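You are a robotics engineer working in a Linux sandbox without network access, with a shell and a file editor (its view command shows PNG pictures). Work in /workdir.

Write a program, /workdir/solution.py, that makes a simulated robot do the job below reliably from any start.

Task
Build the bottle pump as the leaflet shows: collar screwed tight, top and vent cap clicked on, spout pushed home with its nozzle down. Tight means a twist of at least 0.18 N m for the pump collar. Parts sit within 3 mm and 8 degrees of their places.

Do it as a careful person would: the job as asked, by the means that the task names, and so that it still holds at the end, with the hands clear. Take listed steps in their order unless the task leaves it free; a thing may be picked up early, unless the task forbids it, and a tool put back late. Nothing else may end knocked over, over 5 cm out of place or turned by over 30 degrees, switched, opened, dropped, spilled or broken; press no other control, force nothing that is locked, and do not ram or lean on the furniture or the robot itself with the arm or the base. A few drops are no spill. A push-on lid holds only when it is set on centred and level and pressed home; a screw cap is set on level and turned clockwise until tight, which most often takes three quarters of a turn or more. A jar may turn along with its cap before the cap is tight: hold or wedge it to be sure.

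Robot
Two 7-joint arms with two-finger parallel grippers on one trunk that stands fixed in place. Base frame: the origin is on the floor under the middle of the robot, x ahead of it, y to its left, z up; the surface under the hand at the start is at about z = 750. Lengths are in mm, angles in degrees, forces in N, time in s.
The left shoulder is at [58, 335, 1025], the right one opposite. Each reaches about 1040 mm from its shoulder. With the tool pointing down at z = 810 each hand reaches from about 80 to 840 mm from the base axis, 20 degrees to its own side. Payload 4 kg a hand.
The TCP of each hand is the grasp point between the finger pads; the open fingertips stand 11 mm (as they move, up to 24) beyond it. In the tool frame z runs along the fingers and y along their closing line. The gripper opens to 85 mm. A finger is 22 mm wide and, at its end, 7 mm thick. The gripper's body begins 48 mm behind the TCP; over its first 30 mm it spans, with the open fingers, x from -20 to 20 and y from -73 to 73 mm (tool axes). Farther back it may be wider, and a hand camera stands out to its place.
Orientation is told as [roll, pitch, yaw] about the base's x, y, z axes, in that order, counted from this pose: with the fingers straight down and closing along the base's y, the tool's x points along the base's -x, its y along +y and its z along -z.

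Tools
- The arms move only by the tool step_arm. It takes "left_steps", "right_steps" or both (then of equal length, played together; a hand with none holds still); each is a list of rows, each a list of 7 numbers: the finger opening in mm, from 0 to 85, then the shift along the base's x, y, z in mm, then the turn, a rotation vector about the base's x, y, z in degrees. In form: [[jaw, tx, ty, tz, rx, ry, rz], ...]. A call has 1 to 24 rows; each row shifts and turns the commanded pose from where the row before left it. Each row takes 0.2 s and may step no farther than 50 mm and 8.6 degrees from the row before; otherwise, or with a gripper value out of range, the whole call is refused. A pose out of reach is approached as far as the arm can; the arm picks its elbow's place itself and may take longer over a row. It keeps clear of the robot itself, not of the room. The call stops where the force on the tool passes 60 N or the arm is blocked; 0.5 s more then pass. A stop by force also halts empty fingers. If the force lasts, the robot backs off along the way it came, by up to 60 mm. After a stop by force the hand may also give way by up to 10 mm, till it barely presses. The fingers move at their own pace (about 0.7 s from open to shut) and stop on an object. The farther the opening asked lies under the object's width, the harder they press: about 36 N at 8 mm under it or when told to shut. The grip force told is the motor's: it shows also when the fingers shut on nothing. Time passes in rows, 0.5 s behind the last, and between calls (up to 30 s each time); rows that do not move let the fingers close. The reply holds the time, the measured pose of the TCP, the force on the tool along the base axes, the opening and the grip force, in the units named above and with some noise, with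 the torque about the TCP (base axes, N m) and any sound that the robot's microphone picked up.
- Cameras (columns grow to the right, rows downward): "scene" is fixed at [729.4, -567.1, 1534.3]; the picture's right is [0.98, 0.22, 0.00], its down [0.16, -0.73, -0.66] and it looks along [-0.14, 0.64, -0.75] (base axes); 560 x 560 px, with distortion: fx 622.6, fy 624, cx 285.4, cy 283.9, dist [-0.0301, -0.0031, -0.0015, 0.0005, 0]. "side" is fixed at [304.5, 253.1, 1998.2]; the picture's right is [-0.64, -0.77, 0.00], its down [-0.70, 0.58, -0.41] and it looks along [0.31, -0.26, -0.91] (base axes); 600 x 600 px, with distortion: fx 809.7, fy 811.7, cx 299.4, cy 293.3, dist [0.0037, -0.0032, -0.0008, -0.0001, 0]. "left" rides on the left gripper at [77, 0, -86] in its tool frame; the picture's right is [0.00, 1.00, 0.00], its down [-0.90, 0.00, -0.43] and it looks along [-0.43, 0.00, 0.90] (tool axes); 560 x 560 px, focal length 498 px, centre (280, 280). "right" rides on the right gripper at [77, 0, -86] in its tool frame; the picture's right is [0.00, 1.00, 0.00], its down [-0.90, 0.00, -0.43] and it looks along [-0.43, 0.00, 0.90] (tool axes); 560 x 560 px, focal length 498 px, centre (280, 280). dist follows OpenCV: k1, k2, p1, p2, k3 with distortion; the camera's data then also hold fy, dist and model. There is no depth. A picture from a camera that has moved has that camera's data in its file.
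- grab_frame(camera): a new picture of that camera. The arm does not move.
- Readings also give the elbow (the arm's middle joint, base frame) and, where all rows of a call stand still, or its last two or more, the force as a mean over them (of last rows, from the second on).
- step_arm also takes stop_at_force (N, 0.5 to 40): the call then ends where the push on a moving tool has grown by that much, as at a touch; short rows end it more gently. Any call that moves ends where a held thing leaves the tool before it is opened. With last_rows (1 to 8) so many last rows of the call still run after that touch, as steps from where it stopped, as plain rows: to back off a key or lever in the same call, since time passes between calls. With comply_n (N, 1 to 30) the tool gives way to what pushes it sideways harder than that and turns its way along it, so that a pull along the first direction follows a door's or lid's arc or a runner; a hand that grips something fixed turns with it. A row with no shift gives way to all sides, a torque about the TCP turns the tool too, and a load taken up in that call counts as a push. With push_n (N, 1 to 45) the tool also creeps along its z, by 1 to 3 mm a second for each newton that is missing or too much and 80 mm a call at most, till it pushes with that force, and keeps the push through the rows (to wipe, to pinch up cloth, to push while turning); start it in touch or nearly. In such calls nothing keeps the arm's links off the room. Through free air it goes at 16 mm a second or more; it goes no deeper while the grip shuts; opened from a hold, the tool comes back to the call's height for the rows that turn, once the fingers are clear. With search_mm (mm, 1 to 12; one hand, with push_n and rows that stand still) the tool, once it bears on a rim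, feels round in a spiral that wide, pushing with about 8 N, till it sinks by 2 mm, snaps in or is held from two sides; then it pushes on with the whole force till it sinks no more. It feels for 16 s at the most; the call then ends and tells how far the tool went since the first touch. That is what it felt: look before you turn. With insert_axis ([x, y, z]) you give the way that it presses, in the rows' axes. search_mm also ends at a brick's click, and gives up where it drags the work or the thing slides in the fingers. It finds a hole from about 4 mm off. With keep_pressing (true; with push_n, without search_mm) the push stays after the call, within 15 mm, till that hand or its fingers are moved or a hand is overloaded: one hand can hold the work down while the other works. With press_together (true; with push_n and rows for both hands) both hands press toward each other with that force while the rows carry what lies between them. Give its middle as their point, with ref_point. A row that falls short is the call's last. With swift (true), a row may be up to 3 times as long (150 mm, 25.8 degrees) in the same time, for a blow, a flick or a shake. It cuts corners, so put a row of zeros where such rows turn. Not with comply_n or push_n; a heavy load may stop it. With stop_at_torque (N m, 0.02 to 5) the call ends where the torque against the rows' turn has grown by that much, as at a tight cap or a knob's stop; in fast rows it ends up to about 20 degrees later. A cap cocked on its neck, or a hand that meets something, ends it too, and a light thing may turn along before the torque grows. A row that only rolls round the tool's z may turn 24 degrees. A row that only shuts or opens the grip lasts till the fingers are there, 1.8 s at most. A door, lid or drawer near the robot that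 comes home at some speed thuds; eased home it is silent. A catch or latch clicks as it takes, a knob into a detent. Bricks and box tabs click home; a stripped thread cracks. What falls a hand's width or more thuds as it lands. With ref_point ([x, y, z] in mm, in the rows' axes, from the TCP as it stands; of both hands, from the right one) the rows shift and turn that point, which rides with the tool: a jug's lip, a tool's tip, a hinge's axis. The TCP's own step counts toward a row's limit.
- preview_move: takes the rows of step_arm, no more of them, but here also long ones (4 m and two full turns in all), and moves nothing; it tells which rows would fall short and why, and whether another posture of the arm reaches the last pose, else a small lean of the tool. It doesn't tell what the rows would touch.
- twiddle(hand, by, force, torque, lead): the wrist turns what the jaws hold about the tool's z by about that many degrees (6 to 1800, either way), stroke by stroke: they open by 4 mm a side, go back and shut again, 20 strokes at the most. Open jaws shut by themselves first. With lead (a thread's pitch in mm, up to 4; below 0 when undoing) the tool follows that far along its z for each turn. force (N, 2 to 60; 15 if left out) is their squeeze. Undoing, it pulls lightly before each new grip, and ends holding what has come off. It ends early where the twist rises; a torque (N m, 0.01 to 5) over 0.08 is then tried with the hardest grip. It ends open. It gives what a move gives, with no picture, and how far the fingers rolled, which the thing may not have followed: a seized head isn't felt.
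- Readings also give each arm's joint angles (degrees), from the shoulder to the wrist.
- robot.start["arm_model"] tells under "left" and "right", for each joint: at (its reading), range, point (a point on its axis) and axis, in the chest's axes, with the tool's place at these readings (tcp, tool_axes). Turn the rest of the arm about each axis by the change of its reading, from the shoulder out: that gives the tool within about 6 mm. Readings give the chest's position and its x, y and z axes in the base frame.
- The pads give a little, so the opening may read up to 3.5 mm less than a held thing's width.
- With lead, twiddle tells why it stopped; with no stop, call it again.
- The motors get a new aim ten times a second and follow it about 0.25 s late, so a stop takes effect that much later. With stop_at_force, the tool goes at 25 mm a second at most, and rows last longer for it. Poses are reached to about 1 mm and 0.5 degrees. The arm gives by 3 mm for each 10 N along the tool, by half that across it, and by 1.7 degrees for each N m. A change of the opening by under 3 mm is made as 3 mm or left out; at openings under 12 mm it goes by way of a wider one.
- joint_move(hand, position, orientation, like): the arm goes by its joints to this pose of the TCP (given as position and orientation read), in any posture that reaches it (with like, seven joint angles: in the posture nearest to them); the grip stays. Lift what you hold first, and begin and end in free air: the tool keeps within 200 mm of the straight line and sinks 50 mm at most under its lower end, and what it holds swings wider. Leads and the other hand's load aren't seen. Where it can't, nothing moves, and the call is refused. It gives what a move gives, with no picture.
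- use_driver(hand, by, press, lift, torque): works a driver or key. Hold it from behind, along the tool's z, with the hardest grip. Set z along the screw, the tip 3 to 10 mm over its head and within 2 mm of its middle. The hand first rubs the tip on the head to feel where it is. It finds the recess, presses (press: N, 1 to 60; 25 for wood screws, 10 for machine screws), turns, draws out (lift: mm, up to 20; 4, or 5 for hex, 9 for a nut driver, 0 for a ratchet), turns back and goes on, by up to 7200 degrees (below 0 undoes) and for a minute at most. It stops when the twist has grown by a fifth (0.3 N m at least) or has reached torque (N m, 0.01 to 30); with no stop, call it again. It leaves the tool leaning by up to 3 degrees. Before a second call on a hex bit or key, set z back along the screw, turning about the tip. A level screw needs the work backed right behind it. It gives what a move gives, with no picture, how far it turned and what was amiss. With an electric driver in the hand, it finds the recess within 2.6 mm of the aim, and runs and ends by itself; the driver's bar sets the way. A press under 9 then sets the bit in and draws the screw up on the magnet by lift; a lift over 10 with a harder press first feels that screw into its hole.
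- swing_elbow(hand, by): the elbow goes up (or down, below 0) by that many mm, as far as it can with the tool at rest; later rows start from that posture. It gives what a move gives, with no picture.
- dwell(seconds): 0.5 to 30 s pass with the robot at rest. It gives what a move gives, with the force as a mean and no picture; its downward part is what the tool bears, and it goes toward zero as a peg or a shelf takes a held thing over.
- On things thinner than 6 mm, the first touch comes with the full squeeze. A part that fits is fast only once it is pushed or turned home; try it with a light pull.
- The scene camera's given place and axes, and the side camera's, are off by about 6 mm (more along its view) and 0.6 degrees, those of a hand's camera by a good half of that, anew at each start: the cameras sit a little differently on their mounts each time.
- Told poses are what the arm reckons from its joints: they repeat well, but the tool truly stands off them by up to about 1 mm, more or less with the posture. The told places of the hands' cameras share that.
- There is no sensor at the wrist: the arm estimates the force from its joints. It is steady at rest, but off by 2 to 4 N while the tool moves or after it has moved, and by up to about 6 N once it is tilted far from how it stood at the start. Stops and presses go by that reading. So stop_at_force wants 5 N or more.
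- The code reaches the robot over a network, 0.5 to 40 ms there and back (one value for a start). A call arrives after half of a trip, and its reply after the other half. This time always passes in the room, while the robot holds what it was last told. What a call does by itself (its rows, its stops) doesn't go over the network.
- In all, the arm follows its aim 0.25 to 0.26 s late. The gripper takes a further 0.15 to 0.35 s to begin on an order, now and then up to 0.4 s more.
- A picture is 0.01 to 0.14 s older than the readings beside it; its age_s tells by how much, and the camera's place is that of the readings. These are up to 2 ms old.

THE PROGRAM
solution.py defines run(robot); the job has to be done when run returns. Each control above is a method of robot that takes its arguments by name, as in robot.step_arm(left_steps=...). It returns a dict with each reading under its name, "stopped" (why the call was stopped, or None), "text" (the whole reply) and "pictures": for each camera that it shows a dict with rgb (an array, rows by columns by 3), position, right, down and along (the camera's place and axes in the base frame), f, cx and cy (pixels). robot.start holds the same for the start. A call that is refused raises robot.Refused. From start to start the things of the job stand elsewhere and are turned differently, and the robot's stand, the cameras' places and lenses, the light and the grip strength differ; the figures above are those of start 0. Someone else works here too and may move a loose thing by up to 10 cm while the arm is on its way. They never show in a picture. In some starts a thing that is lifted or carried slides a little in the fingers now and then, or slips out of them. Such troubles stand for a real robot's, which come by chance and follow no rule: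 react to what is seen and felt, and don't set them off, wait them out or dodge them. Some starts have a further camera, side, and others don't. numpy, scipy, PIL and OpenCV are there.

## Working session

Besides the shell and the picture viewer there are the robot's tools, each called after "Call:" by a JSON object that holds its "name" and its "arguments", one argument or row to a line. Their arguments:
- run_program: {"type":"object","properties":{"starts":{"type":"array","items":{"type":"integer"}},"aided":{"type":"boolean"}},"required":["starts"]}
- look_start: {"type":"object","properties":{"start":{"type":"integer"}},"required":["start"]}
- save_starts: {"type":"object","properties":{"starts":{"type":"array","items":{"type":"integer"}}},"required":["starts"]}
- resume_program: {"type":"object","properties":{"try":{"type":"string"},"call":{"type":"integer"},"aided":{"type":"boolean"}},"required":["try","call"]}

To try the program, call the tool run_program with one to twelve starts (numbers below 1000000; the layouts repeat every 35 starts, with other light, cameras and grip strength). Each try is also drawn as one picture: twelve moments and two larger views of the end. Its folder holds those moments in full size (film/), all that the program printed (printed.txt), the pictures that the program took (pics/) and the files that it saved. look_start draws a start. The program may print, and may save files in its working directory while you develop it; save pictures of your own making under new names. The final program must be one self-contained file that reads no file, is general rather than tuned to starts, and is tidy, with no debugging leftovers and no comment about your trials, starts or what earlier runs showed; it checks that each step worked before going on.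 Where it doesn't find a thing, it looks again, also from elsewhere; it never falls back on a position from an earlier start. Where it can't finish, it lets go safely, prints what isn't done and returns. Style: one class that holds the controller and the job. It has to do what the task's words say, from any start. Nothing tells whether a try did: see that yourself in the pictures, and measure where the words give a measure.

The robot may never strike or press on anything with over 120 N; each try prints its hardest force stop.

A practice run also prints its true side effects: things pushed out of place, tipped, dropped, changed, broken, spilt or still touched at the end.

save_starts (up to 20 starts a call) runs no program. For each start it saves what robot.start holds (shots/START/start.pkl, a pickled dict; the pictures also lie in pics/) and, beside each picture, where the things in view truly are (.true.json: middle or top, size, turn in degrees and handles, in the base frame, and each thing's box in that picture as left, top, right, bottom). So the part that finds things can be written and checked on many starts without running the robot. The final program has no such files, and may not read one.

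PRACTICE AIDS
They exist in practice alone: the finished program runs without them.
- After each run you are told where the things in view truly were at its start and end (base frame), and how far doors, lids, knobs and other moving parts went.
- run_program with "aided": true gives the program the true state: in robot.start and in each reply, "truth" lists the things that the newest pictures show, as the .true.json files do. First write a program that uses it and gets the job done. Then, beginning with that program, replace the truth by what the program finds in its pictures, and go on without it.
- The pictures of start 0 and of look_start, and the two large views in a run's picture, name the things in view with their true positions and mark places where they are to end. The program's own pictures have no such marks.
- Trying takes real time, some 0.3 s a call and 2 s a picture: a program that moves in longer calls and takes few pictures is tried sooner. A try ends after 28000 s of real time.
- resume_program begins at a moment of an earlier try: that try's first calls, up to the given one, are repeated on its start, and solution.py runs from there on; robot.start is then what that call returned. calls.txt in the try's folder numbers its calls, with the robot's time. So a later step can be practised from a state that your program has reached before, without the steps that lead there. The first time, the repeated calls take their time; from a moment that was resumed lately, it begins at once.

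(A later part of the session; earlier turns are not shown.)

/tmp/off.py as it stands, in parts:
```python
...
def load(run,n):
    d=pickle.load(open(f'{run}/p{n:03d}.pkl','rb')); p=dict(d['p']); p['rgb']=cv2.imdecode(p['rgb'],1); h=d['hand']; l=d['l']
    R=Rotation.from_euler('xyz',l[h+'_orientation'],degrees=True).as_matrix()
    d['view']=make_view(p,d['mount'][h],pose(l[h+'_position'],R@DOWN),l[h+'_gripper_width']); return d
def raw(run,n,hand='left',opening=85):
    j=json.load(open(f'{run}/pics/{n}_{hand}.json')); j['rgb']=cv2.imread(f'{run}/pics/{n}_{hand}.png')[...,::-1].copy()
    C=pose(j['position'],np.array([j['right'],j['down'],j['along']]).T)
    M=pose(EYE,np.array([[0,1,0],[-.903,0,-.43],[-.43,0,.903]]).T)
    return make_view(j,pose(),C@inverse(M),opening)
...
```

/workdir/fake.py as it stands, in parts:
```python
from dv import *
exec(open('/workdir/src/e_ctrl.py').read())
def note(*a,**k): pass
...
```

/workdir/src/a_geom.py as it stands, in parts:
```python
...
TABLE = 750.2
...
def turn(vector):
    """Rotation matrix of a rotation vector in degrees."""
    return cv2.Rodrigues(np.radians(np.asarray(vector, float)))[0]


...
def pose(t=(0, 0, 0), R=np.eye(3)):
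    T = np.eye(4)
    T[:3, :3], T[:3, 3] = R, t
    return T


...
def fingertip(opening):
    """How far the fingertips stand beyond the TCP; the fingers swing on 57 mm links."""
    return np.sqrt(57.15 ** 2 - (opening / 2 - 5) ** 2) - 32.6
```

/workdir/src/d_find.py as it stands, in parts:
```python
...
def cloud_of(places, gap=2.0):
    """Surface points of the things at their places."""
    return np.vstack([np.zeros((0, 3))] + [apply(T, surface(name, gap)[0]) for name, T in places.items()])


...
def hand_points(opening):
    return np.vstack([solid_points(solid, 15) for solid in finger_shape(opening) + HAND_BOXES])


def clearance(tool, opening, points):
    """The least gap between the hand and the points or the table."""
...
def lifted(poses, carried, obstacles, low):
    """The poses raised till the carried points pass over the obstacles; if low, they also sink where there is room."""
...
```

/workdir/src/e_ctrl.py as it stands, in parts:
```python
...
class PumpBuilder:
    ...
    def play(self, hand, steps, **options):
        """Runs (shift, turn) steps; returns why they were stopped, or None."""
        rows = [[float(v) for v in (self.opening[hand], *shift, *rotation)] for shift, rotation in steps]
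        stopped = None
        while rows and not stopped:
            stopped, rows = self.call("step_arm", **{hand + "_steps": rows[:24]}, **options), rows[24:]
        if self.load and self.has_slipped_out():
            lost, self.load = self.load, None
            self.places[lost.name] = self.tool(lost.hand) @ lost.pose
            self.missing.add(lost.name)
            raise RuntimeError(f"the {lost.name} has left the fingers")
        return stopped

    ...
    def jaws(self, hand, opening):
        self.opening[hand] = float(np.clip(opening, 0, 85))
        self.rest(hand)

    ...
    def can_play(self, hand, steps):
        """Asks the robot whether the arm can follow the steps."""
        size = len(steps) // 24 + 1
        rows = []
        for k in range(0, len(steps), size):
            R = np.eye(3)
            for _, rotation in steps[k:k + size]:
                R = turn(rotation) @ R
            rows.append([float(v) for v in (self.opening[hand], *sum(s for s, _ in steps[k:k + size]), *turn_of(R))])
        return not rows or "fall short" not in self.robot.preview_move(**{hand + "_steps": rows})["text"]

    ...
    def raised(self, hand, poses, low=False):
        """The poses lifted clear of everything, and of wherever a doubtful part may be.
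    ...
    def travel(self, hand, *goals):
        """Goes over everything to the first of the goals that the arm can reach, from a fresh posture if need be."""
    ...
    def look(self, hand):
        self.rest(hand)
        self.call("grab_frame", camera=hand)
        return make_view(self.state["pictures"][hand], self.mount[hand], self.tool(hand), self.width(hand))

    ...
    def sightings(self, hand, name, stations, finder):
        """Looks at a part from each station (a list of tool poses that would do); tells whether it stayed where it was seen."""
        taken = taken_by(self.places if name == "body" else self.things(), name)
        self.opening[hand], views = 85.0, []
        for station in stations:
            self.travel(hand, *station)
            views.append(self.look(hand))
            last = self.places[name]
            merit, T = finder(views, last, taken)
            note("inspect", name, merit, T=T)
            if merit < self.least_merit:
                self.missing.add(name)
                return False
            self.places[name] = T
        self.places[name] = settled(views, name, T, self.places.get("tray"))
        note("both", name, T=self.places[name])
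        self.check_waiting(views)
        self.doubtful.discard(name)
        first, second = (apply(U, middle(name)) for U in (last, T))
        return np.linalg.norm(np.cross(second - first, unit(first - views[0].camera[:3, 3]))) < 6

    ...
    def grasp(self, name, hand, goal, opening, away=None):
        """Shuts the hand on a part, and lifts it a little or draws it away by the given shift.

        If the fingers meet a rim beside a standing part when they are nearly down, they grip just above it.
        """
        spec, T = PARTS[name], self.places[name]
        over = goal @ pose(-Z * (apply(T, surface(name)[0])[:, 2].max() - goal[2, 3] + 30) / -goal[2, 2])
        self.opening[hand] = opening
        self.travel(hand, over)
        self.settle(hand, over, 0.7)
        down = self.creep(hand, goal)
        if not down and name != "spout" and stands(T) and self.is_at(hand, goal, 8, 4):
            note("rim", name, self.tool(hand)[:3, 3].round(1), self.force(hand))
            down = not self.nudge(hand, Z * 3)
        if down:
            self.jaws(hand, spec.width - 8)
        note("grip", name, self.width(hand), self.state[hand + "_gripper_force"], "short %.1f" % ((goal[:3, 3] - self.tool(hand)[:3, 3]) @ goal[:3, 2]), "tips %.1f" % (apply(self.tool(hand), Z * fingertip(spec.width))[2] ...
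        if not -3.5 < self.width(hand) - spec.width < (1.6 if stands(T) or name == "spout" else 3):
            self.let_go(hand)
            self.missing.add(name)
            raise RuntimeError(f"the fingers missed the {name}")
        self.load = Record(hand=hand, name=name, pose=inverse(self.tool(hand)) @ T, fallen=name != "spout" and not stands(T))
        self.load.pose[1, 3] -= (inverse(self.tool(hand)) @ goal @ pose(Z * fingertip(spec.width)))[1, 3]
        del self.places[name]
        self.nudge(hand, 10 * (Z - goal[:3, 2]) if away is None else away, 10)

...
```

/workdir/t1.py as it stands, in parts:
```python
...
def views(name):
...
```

Call:
{"name": "run_program", "arguments": {
  "starts": [268,269,7000,7037,14004,21007,35025,70026,105027,350028,700031,999983],
  "aided": false
}}

```text
start 268: the program ran to its end; ended at 1021 s after 702 calls; force stops 0; side effects: none; picture: runs/075_start268/film.png
truly, at the start (base frame, mm): pump body middle [608.0, -86.0, 801.0], turned 75.0 degrees; pump valve middle [651.0, 234.0, 771.0], turned -22.0 degrees; pump spring middle [715.0, 54.0, 775.0], turned 144.0 degrees; spring cap middle [833.0, 164.0, 758.0], turned -105.0 degrees; pump bellows middle [712.0, -35.0, 784.0], turned 51.0 degrees; pump spout middle [637.0, 198.0, 764.0], turned 3.0 degrees; vent cap middle [580.0, 155.0, 764.0], turned -56.0 degrees; pump collar middle [736.0, -188.0, 764.0], turned 101.0 degrees; pump top middle [628.0, -215.0, 767.0], turned -91.0 degrees
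truly, at the end (base frame, mm): pump body middle [432.0, -3.0, 796.0], turned 84.0 degrees; pump valve middle [432.0, -1.0, 844.0], turned -57.0 degrees; pump spring middle [432.0, -1.0, 848.0], turned 125.0 degrees; spring cap middle [432.0, -1.0, 870.0], turned -152.0 degrees; pump bellows middle [432.0, -1.0, 863.0], turned 30.0 degrees; pump spout middle [441.0, 78.0, 794.0], turned 84.0 degrees; vent cap middle [427.0, -45.0, 817.0], turned 104.0 degrees; pump collar middle [432.0, -1.0, 840.0], turned 111.0 degrees; pump top middle [432.0, -1.0, 896.0], turned -64.0 degrees
The collar bears a twist of 0.60 N m.
The pump is built.

start 269: the program ran to its end; ended at 929 s after 672 calls; force stops 0; side effects: none; picture: runs/075_start269/film.png
truly, at the start (base frame, mm): pump body middle [591.0, -28.0, 801.0], turned 86.0 degrees; pump valve middle [576.0, 196.0, 771.0], turned -69.0 degrees; pump spring middle [647.0, 64.0, 775.0], turned -34.0 degrees; spring cap middle [785.0, 57.0, 758.0], turned -36.0 degrees; pump bellows middle [708.0, -40.0, 784.0], turned -90.0 degrees; pump spout middle [709.0, 170.0, 767.0], turned 14.0 degrees; vent cap middle [576.0, 94.0, 764.0], turned -141.0 degrees; pump collar middle [675.0, -131.0, 764.0], turned -89.0 degrees; pump top middle [550.0, -145.0, 767.0], turned 172.0 degrees; pump kit tray middle [638.0, 60.0, 773.0], turned -90.0 degrees
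truly, at the end (base frame, mm): pump body middle [427.0, -1.0, 796.0], turned 83.0 degrees; pump valve middle [428.0, 1.0, 844.0], turned -92.0 degrees; pump spring middle [427.0, 1.0, 848.0], turned -54.0 degrees; spring cap middle [426.0, 1.0, 870.0], turned -85.0 degrees; pump bellows middle [428.0, 1.0, 863.0], turned -106.0 degrees; pump spout middle [437.0, 80.0, 794.0], turned 83.0 degrees; vent cap middle [422.0, -43.0, 817.0], turned -26.0 degrees; pump collar middle [428.0, 1.0, 840.0], turned -78.0 degrees; pump top middle [428.0, 1.0, 896.0], turned 146.0 degrees
The collar bears a twist of 0.51 N m.
The pump is built.

start 7000: the program ran to its end; ended at 999 s after 702 calls; force stops 0; side effects: none; picture: runs/075_start7000/film.png
truly, at the start (base frame, mm): pump body middle [630.0, -94.0, 801.0], turned 100.0 degrees; pump valve middle [666.0, 177.0, 771.0], turned 101.0 degrees; pump spring middle [715.0, 18.0, 775.0], turned -2.0 degrees; spring cap middle [827.0, 109.0, 758.0], turned 88.0 degrees; pump bellows middle [670.0, 110.0, 784.0], turned 15.0 degrees; pump spout middle [694.0, -22.0, 764.0], turned -10.0 degrees; vent cap middle [661.0, 4.0, 764.0], turned 154.0 degrees; pump collar middle [748.0, -195.0, 764.0], turned -90.0 degrees; pump top middle [628.0, -190.0, 767.0], turned -90.0 degrees; pump kit tray middle [688.0, 10.0, 773.0], turned -90.0 degrees
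truly, at the end (base frame, mm): pump body middle [433.0, -2.0, 796.0], turned 84.0 degrees; pump valve middle [433.0, 0.0, 844.0], turned 82.0 degrees; pump spring middle [433.0, 0.0, 848.0], turned -26.0 degrees; spring cap middle [433.0, 0.0, 870.0], turned 42.0 degrees; pump bellows middle [433.0, 0.0, 863.0], turned -9.0 degrees; pump spout middle [442.0, 79.0, 794.0], turned 84.0 degrees; vent cap middle [428.0, -44.0, 817.0], turned -41.0 degrees; pump collar middle [433.0, 0.0, 840.0], turned -77.0 degrees; pump top middle [433.0, 0.0, 896.0], turned -64.0 degrees
The collar bears a twist of 0.65 N m.
The pump is built.

start 7037: the program ran to its end; ended at 918 s after 654 calls; force stops 0; side effects: none; picture: runs/075_start7037/film.png
truly, at the start (base frame, mm): pump body middle [581.0, -53.0, 801.0], turned 49.0 degrees; pump valve middle [594.0, 113.0, 771.0], turned -25.0 degrees; pump spring middle [726.0, 15.0, 775.0], turned -93.0 degrees; spring cap middle [690.0, 230.0, 763.0], turned 156.0 degrees; pump bellows middle [669.0, 154.0, 784.0], turned -62.0 degrees; pump spout middle [791.0, 235.0, 760.0], turned -117.0 degrees; vent cap middle [506.0, 48.0, 759.0], turned -20.0 degrees; pump collar middle [697.0, -214.0, 764.0], turned -163.0 degrees; pump top middle [565.0, -174.0, 767.0], turned -47.0 degrees; pump kit tray middle [662.0, 9.0, 773.0], turned -92.0 degrees
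truly, at the end (base frame, mm): pump body middle [426.0, 5.0, 796.0], turned 85.0 degrees; pump valve middle [425.0, 6.0, 844.0], turned -34.0 degrees; pump spring middle [425.0, 7.0, 848.0], turned -108.0 degrees; spring cap middle [426.0, 7.0, 870.0], turned 61.0 degrees; pump bellows middle [426.0, 7.0, 863.0], turned -94.0 degrees; pump spout middle [433.0, 86.0, 794.0], turned 85.0 degrees; vent cap middle [422.0, -37.0, 817.0], turned 98.0 degrees; pump collar middle [426.0, 7.0, 840.0], turned 172.0 degrees; pump top middle [426.0, 7.0, 896.0], turned -23.0 degrees
The collar bears a twist of 0.47 N m.
The pump is built.

start 14004: the program ran to its end; ended at 1141 s after 803 calls; force stops 0; side effects: none; picture: runs/075_start14004/film.png
truly, at the start (base frame, mm): pump body middle [632.0, 34.0, 801.0], turned -5.0 degrees; pump valve middle [643.0, 333.0, 766.0], turned 9.0 degrees; pump spring middle [690.0, 177.0, 775.0], turned -112.0 degrees; spring cap middle [764.0, 103.0, 763.0], turned -115.0 degrees; pump bellows middle [775.0, -19.0, 784.0], turned 49.0 degrees; pump spout middle [789.0, 275.0, 770.0], turned -98.0 degrees; vent cap middle [646.0, 268.0, 764.0], turned 21.0 degrees; pump collar middle [751.0, -112.0, 764.0], turned 34.0 degrees; pump top middle [636.0, -101.0, 767.0], turned -55.0 degrees; pump kit tray middle [696.0, 28.0, 773.0], turned -81.0 degrees
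truly, at the end (base frame, mm): pump body middle [435.0, 3.0, 796.0], turned 84.0 degrees; pump valve middle [436.0, 4.0, 844.0], turned -38.0 degrees; pump spring middle [436.0, 5.0, 848.0], turned -139.0 degrees; spring cap middle [435.0, 4.0, 870.0], turned -147.0 degrees; pump bellows middle [436.0, 4.0, 863.0], turned 34.0 degrees; pump spout middle [443.0, 84.0, 794.0], turned 84.0 degrees; vent cap middle [431.0, -40.0, 817.0], turned -175.0 degrees; pump collar middle [435.0, 4.0, 840.0], turned 45.0 degrees; pump top middle [436.0, 4.0, 896.0], turned -70.0 degrees
Trying again because the body does not stand as it was set down.
Trying again because the spring cap has left the fingers.
The collar bears a twist of 0.65 N m.
Trying again because the spout has left the fingers.
The pump is built.

start 21007: the program ran to its end; ended at 1080 s after 734 calls; force stops 1, the hardest at 60 N; side effects: none; picture: runs/075_start21007/film.png
truly, at the start (base frame, mm): pump body middle [551.0, 71.0, 801.0], turned -95.0 degrees; pump valve middle [567.0, 145.0, 771.0], turned 47.0 degrees; pump spring middle [595.0, 224.0, 775.0], turned -136.0 degrees; spring cap middle [685.0, 61.0, 764.0], turned -132.0 degrees; pump bellows middle [656.0, 0.0, 784.0], turned 80.0 degrees; pump spout middle [636.0, 189.0, 764.0], turned -27.0 degrees; vent cap middle [506.0, 363.0, 759.0], turned 43.0 degrees; pump collar middle [606.0, -78.0, 764.0], turned -38.0 degrees; pump top middle [513.0, -28.0, 767.0], turned 109.0 degrees; pump kit tray middle [581.0, 67.0, 773.0], turned -95.0 degrees
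truly, at the end (base frame, mm): pump body middle [378.0, -1.0, 796.0], turned 84.0 degrees; pump valve middle [378.0, 0.0, 844.0], turned 12.0 degrees; pump spring middle [379.0, 0.0, 848.0], turned 112.0 degrees; spring cap middle [379.0, -1.0, 870.0], turned -159.0 degrees; pump bellows middle [378.0, 0.0, 863.0], turned 62.0 degrees; pump spout middle [386.0, 80.0, 794.0], turned 83.0 degrees; vent cap middle [373.0, -44.0, 817.0], turned 79.0 degrees; pump collar middle [378.0, 0.0, 840.0], turned -65.0 degrees; pump top middle [378.0, 0.0, 896.0], turned 103.0 degrees
The collar bears a twist of 0.42 N m.
Trying again because the left hand did not get to [632. 171. 803.] (stopped in row 3 (left hand): the force on the tool passed its limit at 60 N (the readings are from after the stop); the commanded pose is now the measured one).
The pump is built.

start 35025: the program ran to its end; ended at 1180 s after 790 calls; force stops 0; side effects: none; picture: runs/075_start35025/film.png
truly, at the start (base frame, mm): pump body middle [541.0, -118.0, 801.0], turned 109.0 degrees; pump valve middle [451.0, 183.0, 757.0], turned 99.0 degrees; pump spring middle [605.0, 134.0, 775.0], turned -81.0 degrees; spring cap middle [611.0, -15.0, 763.0], turned 68.0 degrees; pump bellows middle [679.0, -35.0, 784.0], turned -90.0 degrees; pump spout middle [748.0, 104.0, 759.0], turned -83.0 degrees; vent cap middle [486.0, 141.0, 764.0], turned -34.0 degrees; pump collar middle [635.0, -201.0, 764.0], turned -1.0 degrees; pump top middle [532.0, -226.0, 767.0], turned -90.0 degrees; pump kit tray middle [593.0, -26.0, 773.0], turned -90.0 degrees
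truly, at the end (base frame, mm): pump body middle [375.0, 2.0, 796.0], turned 84.0 degrees; pump valve middle [375.0, 3.0, 844.0], turned 111.0 degrees; pump spring middle [376.0, 4.0, 848.0], turned -118.0 degrees; spring cap middle [376.0, 4.0, 870.0], turned 75.0 degrees; pump bellows middle [376.0, 3.0, 863.0], turned -75.0 degrees; pump spout middle [384.0, 82.0, 794.0], turned 84.0 degrees; vent cap middle [371.0, -41.0, 817.0], turned 47.0 degrees; pump collar middle [375.0, 3.0, 840.0], turned 25.0 degrees; pump top middle [376.0, 3.0, 896.0], turned -75.0 degrees
Trying again because there is no way to take hold of the valve.
The collar bears a twist of 0.74 N m.
Trying again because the top has left the fingers.
The pump is built.

start 70026: the program ran to its end; ended at 938 s after 643 calls; force stops 0; side effects: none; picture: runs/075_start70026/film.png
truly, at the start (base frame, mm): pump body middle [549.0, 205.0, 801.0], turned -168.0 degrees; pump valve middle [670.0, 393.0, 771.0], turned -175.0 degrees; pump spring middle [638.0, 166.0, 775.0], turned -31.0 degrees; spring cap middle [738.0, 238.0, 758.0], turned -12.0 degrees; pump bellows middle [635.0, 76.0, 784.0], turned 38.0 degrees; pump spout middle [699.0, 267.0, 764.0], turned 20.0 degrees; vent cap middle [552.0, 8.0, 764.0], turned -139.0 degrees; pump collar middle [618.0, -46.0, 764.0], turned 133.0 degrees; pump top middle [518.0, -51.0, 767.0], turned -92.0 degrees; pump kit tray middle [584.0, 147.0, 773.0], turned -92.0 degrees
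truly, at the end (base frame, mm): pump body middle [371.0, 1.0, 796.0], turned 84.0 degrees; pump valve middle [371.0, 2.0, 844.0], turned 136.0 degrees; pump spring middle [371.0, 2.0, 848.0], turned -61.0 degrees; spring cap middle [372.0, 2.0, 870.0], turned -8.0 degrees; pump bellows middle [371.0, 2.0, 863.0], turned 22.0 degrees; pump spout middle [379.0, 82.0, 794.0], turned 84.0 degrees; vent cap middle [367.0, -42.0, 817.0], turned -25.0 degrees; pump collar middle [371.0, 2.0, 840.0], turned 106.0 degrees; pump top middle [371.0, 2.0, 896.0], turned -96.0 degrees; pump kit tray middle [584.0, 147.0, 773.0], turned -92.0 degrees
The collar bears a twist of 0.35 N m.
The pump is built.

start 105027: the program ran to its end; ended at 1009 s after 694 calls; force stops 0; side effects: none; picture: runs/075_start105027/film.png
truly, at the start (base frame, mm): pump body middle [538.0, 28.0, 801.0], turned 42.0 degrees; pump valve middle [543.0, 284.0, 771.0], turned 55.0 degrees; pump spring middle [749.0, 159.0, 770.0], turned 130.0 degrees; spring cap middle [745.0, 254.0, 758.0], turned 6.0 degrees; pump bellows middle [743.0, -10.0, 779.0], turned 81.0 degrees; pump spout middle [676.0, 20.0, 764.0], turned -105.0 degrees; vent cap middle [651.0, 310.0, 764.0], turned -63.0 degrees; pump collar middle [643.0, -140.0, 764.0], turned -91.0 degrees; pump top middle [541.0, -86.0, 767.0], turned 4.0 degrees; pump kit tray middle [585.0, 66.0, 773.0], turned -91.0 degrees
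truly, at the end (base frame, mm): pump body middle [368.0, 1.0, 796.0], turned 82.0 degrees; pump valve middle [369.0, 2.0, 844.0], turned 10.0 degrees; pump spring middle [368.0, 3.0, 848.0], turned 95.0 degrees; spring cap middle [368.0, 4.0, 870.0], turned -38.0 degrees; pump bellows middle [369.0, 3.0, 863.0], turned 57.0 degrees; pump spout middle [380.0, 81.0, 794.0], turned 82.0 degrees; vent cap middle [362.0, -41.0, 817.0], turned 133.0 degrees; pump collar middle [369.0, 3.0, 840.0], turned -68.0 degrees; pump top middle [369.0, 3.0, 896.0], turned -1.0 degrees
Trying again because the vent cap has left the fingers.
The collar bears a twist of 0.42 N m.
The pump is built.

start 350028: the program ran to its end; ended at 1054 s after 741 calls; force stops 0; side effects: none; picture: runs/075_start350028/film.png
truly, at the start (base frame, mm): pump body middle [667.0, -40.0, 801.0], turned -80.0 degrees; pump valve middle [644.0, 175.0, 771.0], turned -96.0 degrees; pump spring middle [789.0, 20.0, 775.0], turned -98.0 degrees; spring cap middle [700.0, 167.0, 763.0], turned -169.0 degrees; pump bellows middle [741.0, -159.0, 784.0], turned 158.0 degrees; pump spout middle [791.0, 103.0, 769.0], turned 143.0 degrees; vent cap middle [620.0, 93.0, 764.0], turned -96.0 degrees; pump collar middle [752.0, -252.0, 764.0], turned -89.0 degrees; pump top middle [620.0, -170.0, 767.0], turned -133.0 degrees
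truly, at the end (base frame, mm): pump body middle [432.0, 2.0, 796.0], turned 84.0 degrees; pump valve middle [433.0, 4.0, 844.0], turned -121.0 degrees; pump spring middle [433.0, 4.0, 848.0], turned -109.0 degrees; spring cap middle [433.0, 3.0, 870.0], turned 157.0 degrees; pump bellows middle [433.0, 4.0, 863.0], turned 179.0 degrees; pump spout middle [440.0, 83.0, 794.0], turned 84.0 degrees; vent cap middle [428.0, -40.0, 817.0], turned 19.0 degrees; pump collar middle [432.0, 4.0, 840.0], turned -77.0 degrees; pump top middle [433.0, 4.0, 896.0], turned -107.0 degrees
The collar bears a twist of 0.47 N m.
The pump is built.

start 700031: the program ran to its end; ended at 961 s after 690 calls; force stops 0; side effects: none; picture: runs/075_start700031/film.png
truly, at the start (base frame, mm): pump body middle [635.0, 57.0, 801.0], turned -78.0 degrees; pump valve middle [598.0, -69.0, 771.0], turned 115.0 degrees; pump spring middle [718.0, 214.0, 775.0], turned 8.0 degrees; spring cap middle [776.0, -49.0, 763.0], turned 27.0 degrees; pump bellows middle [736.0, 53.0, 784.0], turned -27.0 degrees; pump spout middle [804.0, 167.0, 761.0], turned -170.0 degrees; vent cap middle [619.0, 192.0, 764.0], turned 106.0 degrees; pump collar middle [678.0, -78.0, 764.0], turned -19.0 degrees; pump top middle [629.0, -167.0, 767.0], turned -87.0 degrees; pump kit tray middle [678.0, 36.0, 773.0], turned -87.0 degrees
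truly, at the end (base frame, mm): pump body middle [435.0, -4.0, 796.0], turned 84.0 degrees; pump valve middle [435.0, -3.0, 844.0], turned 100.0 degrees; pump spring middle [436.0, -3.0, 848.0], turned 40.0 degrees; spring cap middle [436.0, -3.0, 870.0], turned 30.0 degrees; pump bellows middle [436.0, -3.0, 863.0], turned -43.0 degrees; pump spout middle [444.0, 77.0, 794.0], turned 84.0 degrees; vent cap middle [430.0, -46.0, 817.0], turned -147.0 degrees; pump collar middle [435.0, -3.0, 840.0], turned -17.0 degrees; pump top middle [436.0, -3.0, 896.0], turned -62.0 degrees
The collar bears a twist of 0.78 N m.
The pump is built.

start 999983: the program ran to its end; ended at 938 s after 663 calls; force stops 0; side effects: none; picture: runs/075_start999983/film.png
truly, at the start (base frame, mm): pump body middle [558.0, 95.0, 801.0], turned -89.0 degrees; pump valve middle [491.0, 161.0, 771.0], turned 53.0 degrees; pump spring middle [575.0, 187.0, 775.0], turned -21.0 degrees; spring cap middle [641.0, 76.0, 763.0], turned -8.0 degrees; pump bellows middle [660.0, -5.0, 784.0], turned -89.0 degrees; pump spout middle [681.0, 161.0, 763.0], turned 74.0 degrees; vent cap middle [528.0, 275.0, 764.0], turned 115.0 degrees; pump collar middle [666.0, -98.0, 764.0], turned 117.0 degrees; pump top middle [547.0, -29.0, 767.0], turned 158.0 degrees; pump kit tray middle [588.0, 94.0, 773.0], turned -89.0 degrees
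truly, at the end (base frame, mm): pump body middle [376.0, -3.0, 796.0], turned 82.0 degrees; pump valve middle [377.0, -2.0, 844.0], turned 18.0 degrees; pump spring middle [376.0, -1.0, 848.0], turned -66.0 degrees; spring cap middle [376.0, -2.0, 870.0], turned -56.0 degrees; pump bellows middle [377.0, -2.0, 863.0], turned -108.0 degrees; pump spout middle [387.0, 78.0, 794.0], turned 82.0 degrees; vent cap middle [371.0, -45.0, 817.0], turned -122.0 degrees; pump collar middle [376.0, -1.0, 840.0], turned 136.0 degrees; pump top middle [377.0, -2.0, 896.0], turned 169.0 degrees; pump kit tray middle [588.0, 94.0, 773.0], turned -89.0 degrees
The collar bears a twist of 0.50 N m.
The pump is built.
```

```bash
cd /workdir && r=runs/075_start21007 && grep -n -i -E "stop|force" $r/calls.txt | head; ls $r/pics | grep png | tail -26 | tr '\n' ' '; python3 - <<'E'
import cv2,numpy as np,os,json
d='runs/075_start21007/pics/'
ns=sorted(f for f in os.listdir(d) if f.endswith('.png'))[-20:]
for n in ns: print(n,np.round(json.load(open(d+n[:-3]+'json'))['position']))
ims=[cv2.putText(cv2.resize(np.clip(cv2.imread(d+n)*1.3,0,255).astype(np.uint8),(330,330)),n[:5],(3,15),0,.5,(0,0,255),1) for n in ns]
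cv2.imwrite('/tmp/m.png',np.vstack([np.hstack(ims[k:k+5]) for k in range(0,20,5)]))
E
sed -n 585,680p $r/calls.txt | tr '\n' ';' | sed 's/step_arm/S/g; s/preview_move/P/g; s/grab_frame/G/g'
```

```text
472_left.png 572_left.png 582_left.png 586_left.png 591_left.png 595_left.png 607_left.png 621_left.png 625_left.png 631_left.png 637_left.png 641_left.png 652_left.png 658_left.png 664_left.png 668_left.png 696_left.png 702_left.png 707_left.png 711_left.png 723_left.png 726_left.png 736_left.png 747_left.png 758_left.png 780_left.png 607_left.png [ 391.  -16. 1028.]
621_left.png [ 427.  -60. 1036.]
625_left.png [ 443.  118. 1027.]
631_left.png [ 443.  118. 1027.]
637_left.png [668.  75. 940.]
641_left.png [694. 127. 893.]
652_left.png [ 443.  118. 1028.]
658_left.png [ 443.  118. 1028.]
664_left.png [671.  71. 940.]
668_left.png [697. 123. 892.]
696_left.png [ 445.  116. 1028.]
702_left.png [ 445.  117. 1028.]
707_left.png [402. 313. 947.]
711_left.png [436. 277. 891.]
723_left.png [399. 214. 912.]
726_left.png [398. 204. 916.]
736_left.png [395. 166. 938.]
747_left.png [397. 166. 937.]
758_left.png [400. 166. 937.]
780_left.png [399. 158. 936.]
585 846.9 s P;586 846.9 s P;587 850.9 s S;588 851.6 s S;589 851.6 s G;590 852.2 s P;591 853.7 s S;592 854.4 s S;593 854.4 s G;594 863.9 s P;595 863.9 s P;596 865.3 s S;597 866.6 s S;598 867.5 s S;599 867.6 s P;600 872.1 s S;601 872.2 s P;602 876.1 s S;603 876.8 s S;604 876.9 s G;605 877.8 s P;606 882.3 s S;607 884.8 s S;608 886.8 s S;609 887.6 s S;610 887.6 s G;611 899.0 s P;612 899.0 s P;613 902.8 s S;614 903.5 s S;615 903.5 s G;616 904.0 s P;617 905.4 s S;618 906.1 s S;619 906.1 s G;620 922.9 s P;621 923.0 s P;622 924.3 s S;623 925.0 s S;624 925.8 s S;625 926.5 s S;626 927.8 s S;627 928.9 s S;628 929.9 s S;629 931.1 s S;630 932.0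 s S;631 932.1 s P;632 936.8 s S;633 937.1 s P;634 937.1 s P;635 942.7 s S;636 944.9 s S;637 946.5 s S;638 947.6 s S;639 948.5 s S;640 950.1 s S;641 950.8 s S;642 956.3 s joint_move;643 956.3 s P;644 959.5 s S;645 960.2 s S;646 960.2 s G;647 961.3 s P;648 965.8 s S;649 968.6 s S;650 970.2 s S;651 970.9 s S;652 971.0 s G;653 974.6 s P;654 974.6 s P;655 977.0 s S;656 977.7 s S;657 977.7 s G;658 978.3 s P;659 979.4 s S;660 980.1 s S;661 980.2 s G;662 983.5 s P;663 983.5 s P;664 984.7 s S;665 985.4 s S;666 986.9 s S;667 988.8 s S;668 989.7 s S;669 989.9 s P;670 989.9 s P;671 992.2 s S;672 993.0 s S;673 993.0 s G;674 994.5 s S;675 995.2 s S;676 995.3 s G;677 996.8 s S;678 997.5 s S;679 998.2 s S;680 999.0 s S;
```

View /tmp/m.png

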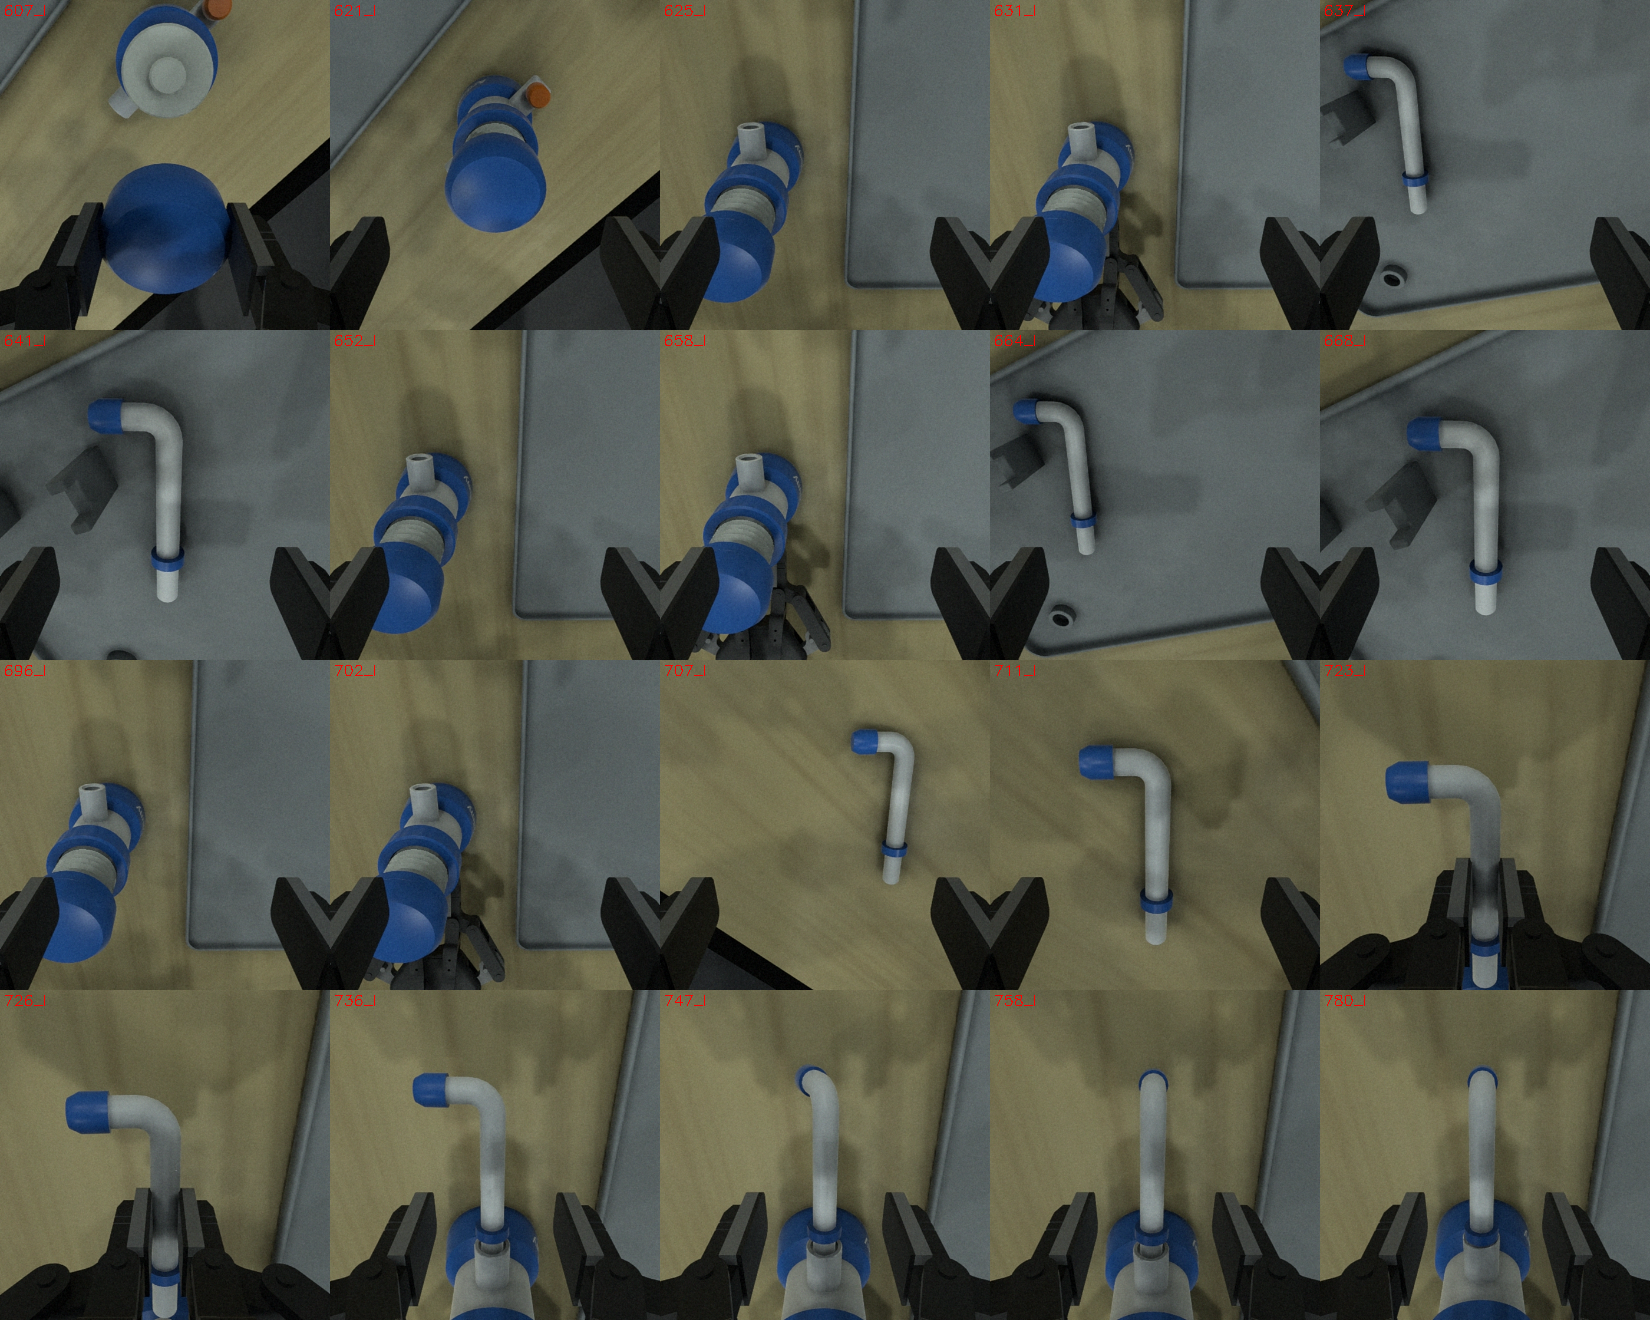

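```bash
cd /workdir && grep -n "def fingertip" -A22 src/b_shapes.py src/a_geom.py src/c_vision.py | cut -d- -f3- | head -40; sed -n '/^def lifted/,$p' src/d_find.py; cat > /tmp/t12.py <<'E'
exec(open('/tmp/off.py').read())
import os
r='/workdir/runs/075_start21007'
tray=pose((581,67,TABLE),turn(Z*-95)); posts=cloud_of({'tray':tray},2.0); posts=posts[posts[:,2]>TABLE+20]
v=raw(r,'641'); S=v.tool; print(S.round(2)); G=S.copy(); G[:3,3]=(632,171,803)
for op in (85,70,55,45,35):
    print(op,'station %.1f'%clearance(S,op,posts),'over %.1f'%clearance(G,op,posts), 'tip',fingertip(op))
E
python3 /tmp/t12.py
```

```text
src/a_geom.py:86:def fingertip(opening):
    """How far the fingertips stand beyond the TCP; the fingers swing on 57 mm links."""
    return np.sqrt(57.15 ** 2 - (opening / 2 - 5) ** 2) - 32.6


def lifted(poses, carried, obstacles, low):
    """The poses raised till the carried points pass over the obstacles; if low, they also sink where there is room."""
    grid = make_grid(*WORKSPACE, 6)
    heights = np.full(grid.size[::-1], TABLE, np.float32)
    np.maximum.at(heights, cells_of(grid, obstacles), obstacles[:, 2])
    heights = cv2.dilate(heights, np.ones((7, 7)))
    heights += 12 + (heights - TABLE) / 5 if low else 18
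    needs = np.array([(heights[cells_of(grid, c)] - c[:, 2]).max() for c in (apply(T, carried) for T in poses)])
    ends = [0, -1] if low else slice(None)
    needs[ends] = np.maximum(needs[ends], 0)
    apart = np.abs(np.subtract.outer(np.arange(len(poses)), np.arange(len(poses))))
    return [shifted(T, Z * lift) for T, lift in zip(poses, (needs - apart * (25 if low else 12)).max(1))]


[[ 8.9000e-01 -4.6000e-01  3.0000e-02  6.2747e+02]
 [-4.5000e-01 -8.8000e-01  1.4000e-01  1.7420e+02]
 [-4.0000e-02 -1.4000e-01 -9.9000e-01  8.1064e+02]
 [ 0.0000e+00  0.0000e+00  0.0000e+00  1.0000e+00]]
85 station 10.4 over 2.4 tip 10.526239112633043
70 station 3.3 over 0.0 tip 16.04280522338324
55 station 0.0 over 0.0 tip 19.93448867172878
45 station 0.9 over 0.0 tip 21.80471027401947
35 station 2.8 over 0.0 tip 23.166230821169904
```

```bash
cd /workdir && sed -i 's/for op in (85,70,55,45,35)/for op in (85,55,35,23,19)/' /tmp/t12.py && cat >> /tmp/t12.py <<'E'
U=lifted([S],hand_points(85.0),cloud_of({'tray':tray},4.0),False)[0]; print('raised by',U[2,3]-S[2,3],[round(clearance(U,op,posts),1) for op in (85,70,55,45,35,23)])
for d in (0,10,20,28): print(d,[round(clearance(G@pose(Z*d),op,posts),1) for op in (35,23,19)])
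E
python3 /tmp/t12.py; python3 - <<'E'
p='/workdir/src/e_ctrl.py'; s=open(p).read()
s=s.replace('''            self.travel(hand, *station)
            views.append(self.look(hand))''','''            self.travel(hand, *(self.raised(hand, [T])[0] for T in station))
            views.append(self.look(hand))''')
s=s.replace('''        self.opening[hand] = opening
        self.travel(hand, over)
''','''        self.jaws(hand, opening)
        self.travel(hand, over)
''')
open(p,'w').write(s)
E
diff src_bak14/e_ctrl.py src/e_ctrl.py
```

```text
[[ 8.9000e-01 -4.6000e-01  3.0000e-02  6.2747e+02]
 [-4.5000e-01 -8.8000e-01  1.4000e-01  1.7420e+02]
 [-4.0000e-02 -1.4000e-01 -9.9000e-01  8.1064e+02]
 [ 0.0000e+00  0.0000e+00  0.0000e+00  1.0000e+00]]
85 station 10.4 over 2.4 tip 10.526239112633043
55 station 0.0 over 0.0 tip 19.93448867172878
35 station 2.8 over 0.0 tip 23.166230821169904
23 station 5.2 over 4.2 tip 24.17915550622429
19 station 6.6 over 6.2 tip 24.37255918422482
raised by 8.247584451591592 [np.float64(18.4), np.float64(11.6), np.float64(6.9), np.float64(5.1), np.float64(5.4), np.float64(9.0)]
0 [np.float64(0.0), np.float64(4.2), np.float64(6.2)]
10 [np.float64(0.0), np.float64(2.8), np.float64(4.8)]
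20 [np.float64(0.0), np.float64(2.0), np.float64(2.0)]
28 [np.float64(-1.7), np.float64(-1.9), np.float64(-1.8)]
477c477
<             self.travel(hand, *station)
---
>             self.travel(hand, *(self.raised(hand, [T])[0] for T in station))
554c554
<         self.opening[hand] = opening
---
>         self.jaws(hand, opening)
```

```bash
cd /workdir && rm -rf src_bak15 && cp -r src src_bak15 && python3 final.py && python3 -m py_compile solution.py && grep -nE "note\(|pickle|open\(|truth|debug" solution.py; cp solution.py final_076.py; diff final_074.py solution.py
```

```text
unused attrs set()
1920 lines; longest [126, 127, 127, 128, 128, 128, 128, 128, 128, 129, 129, 130] over 130: 0
1347c1347
<             self.travel(hand, *station)
---
>             self.travel(hand, *(self.raised(hand, [T])[0] for T in station))
1422c1422
<         self.opening[hand] = opening
---
>         self.jaws(hand, opening)
```

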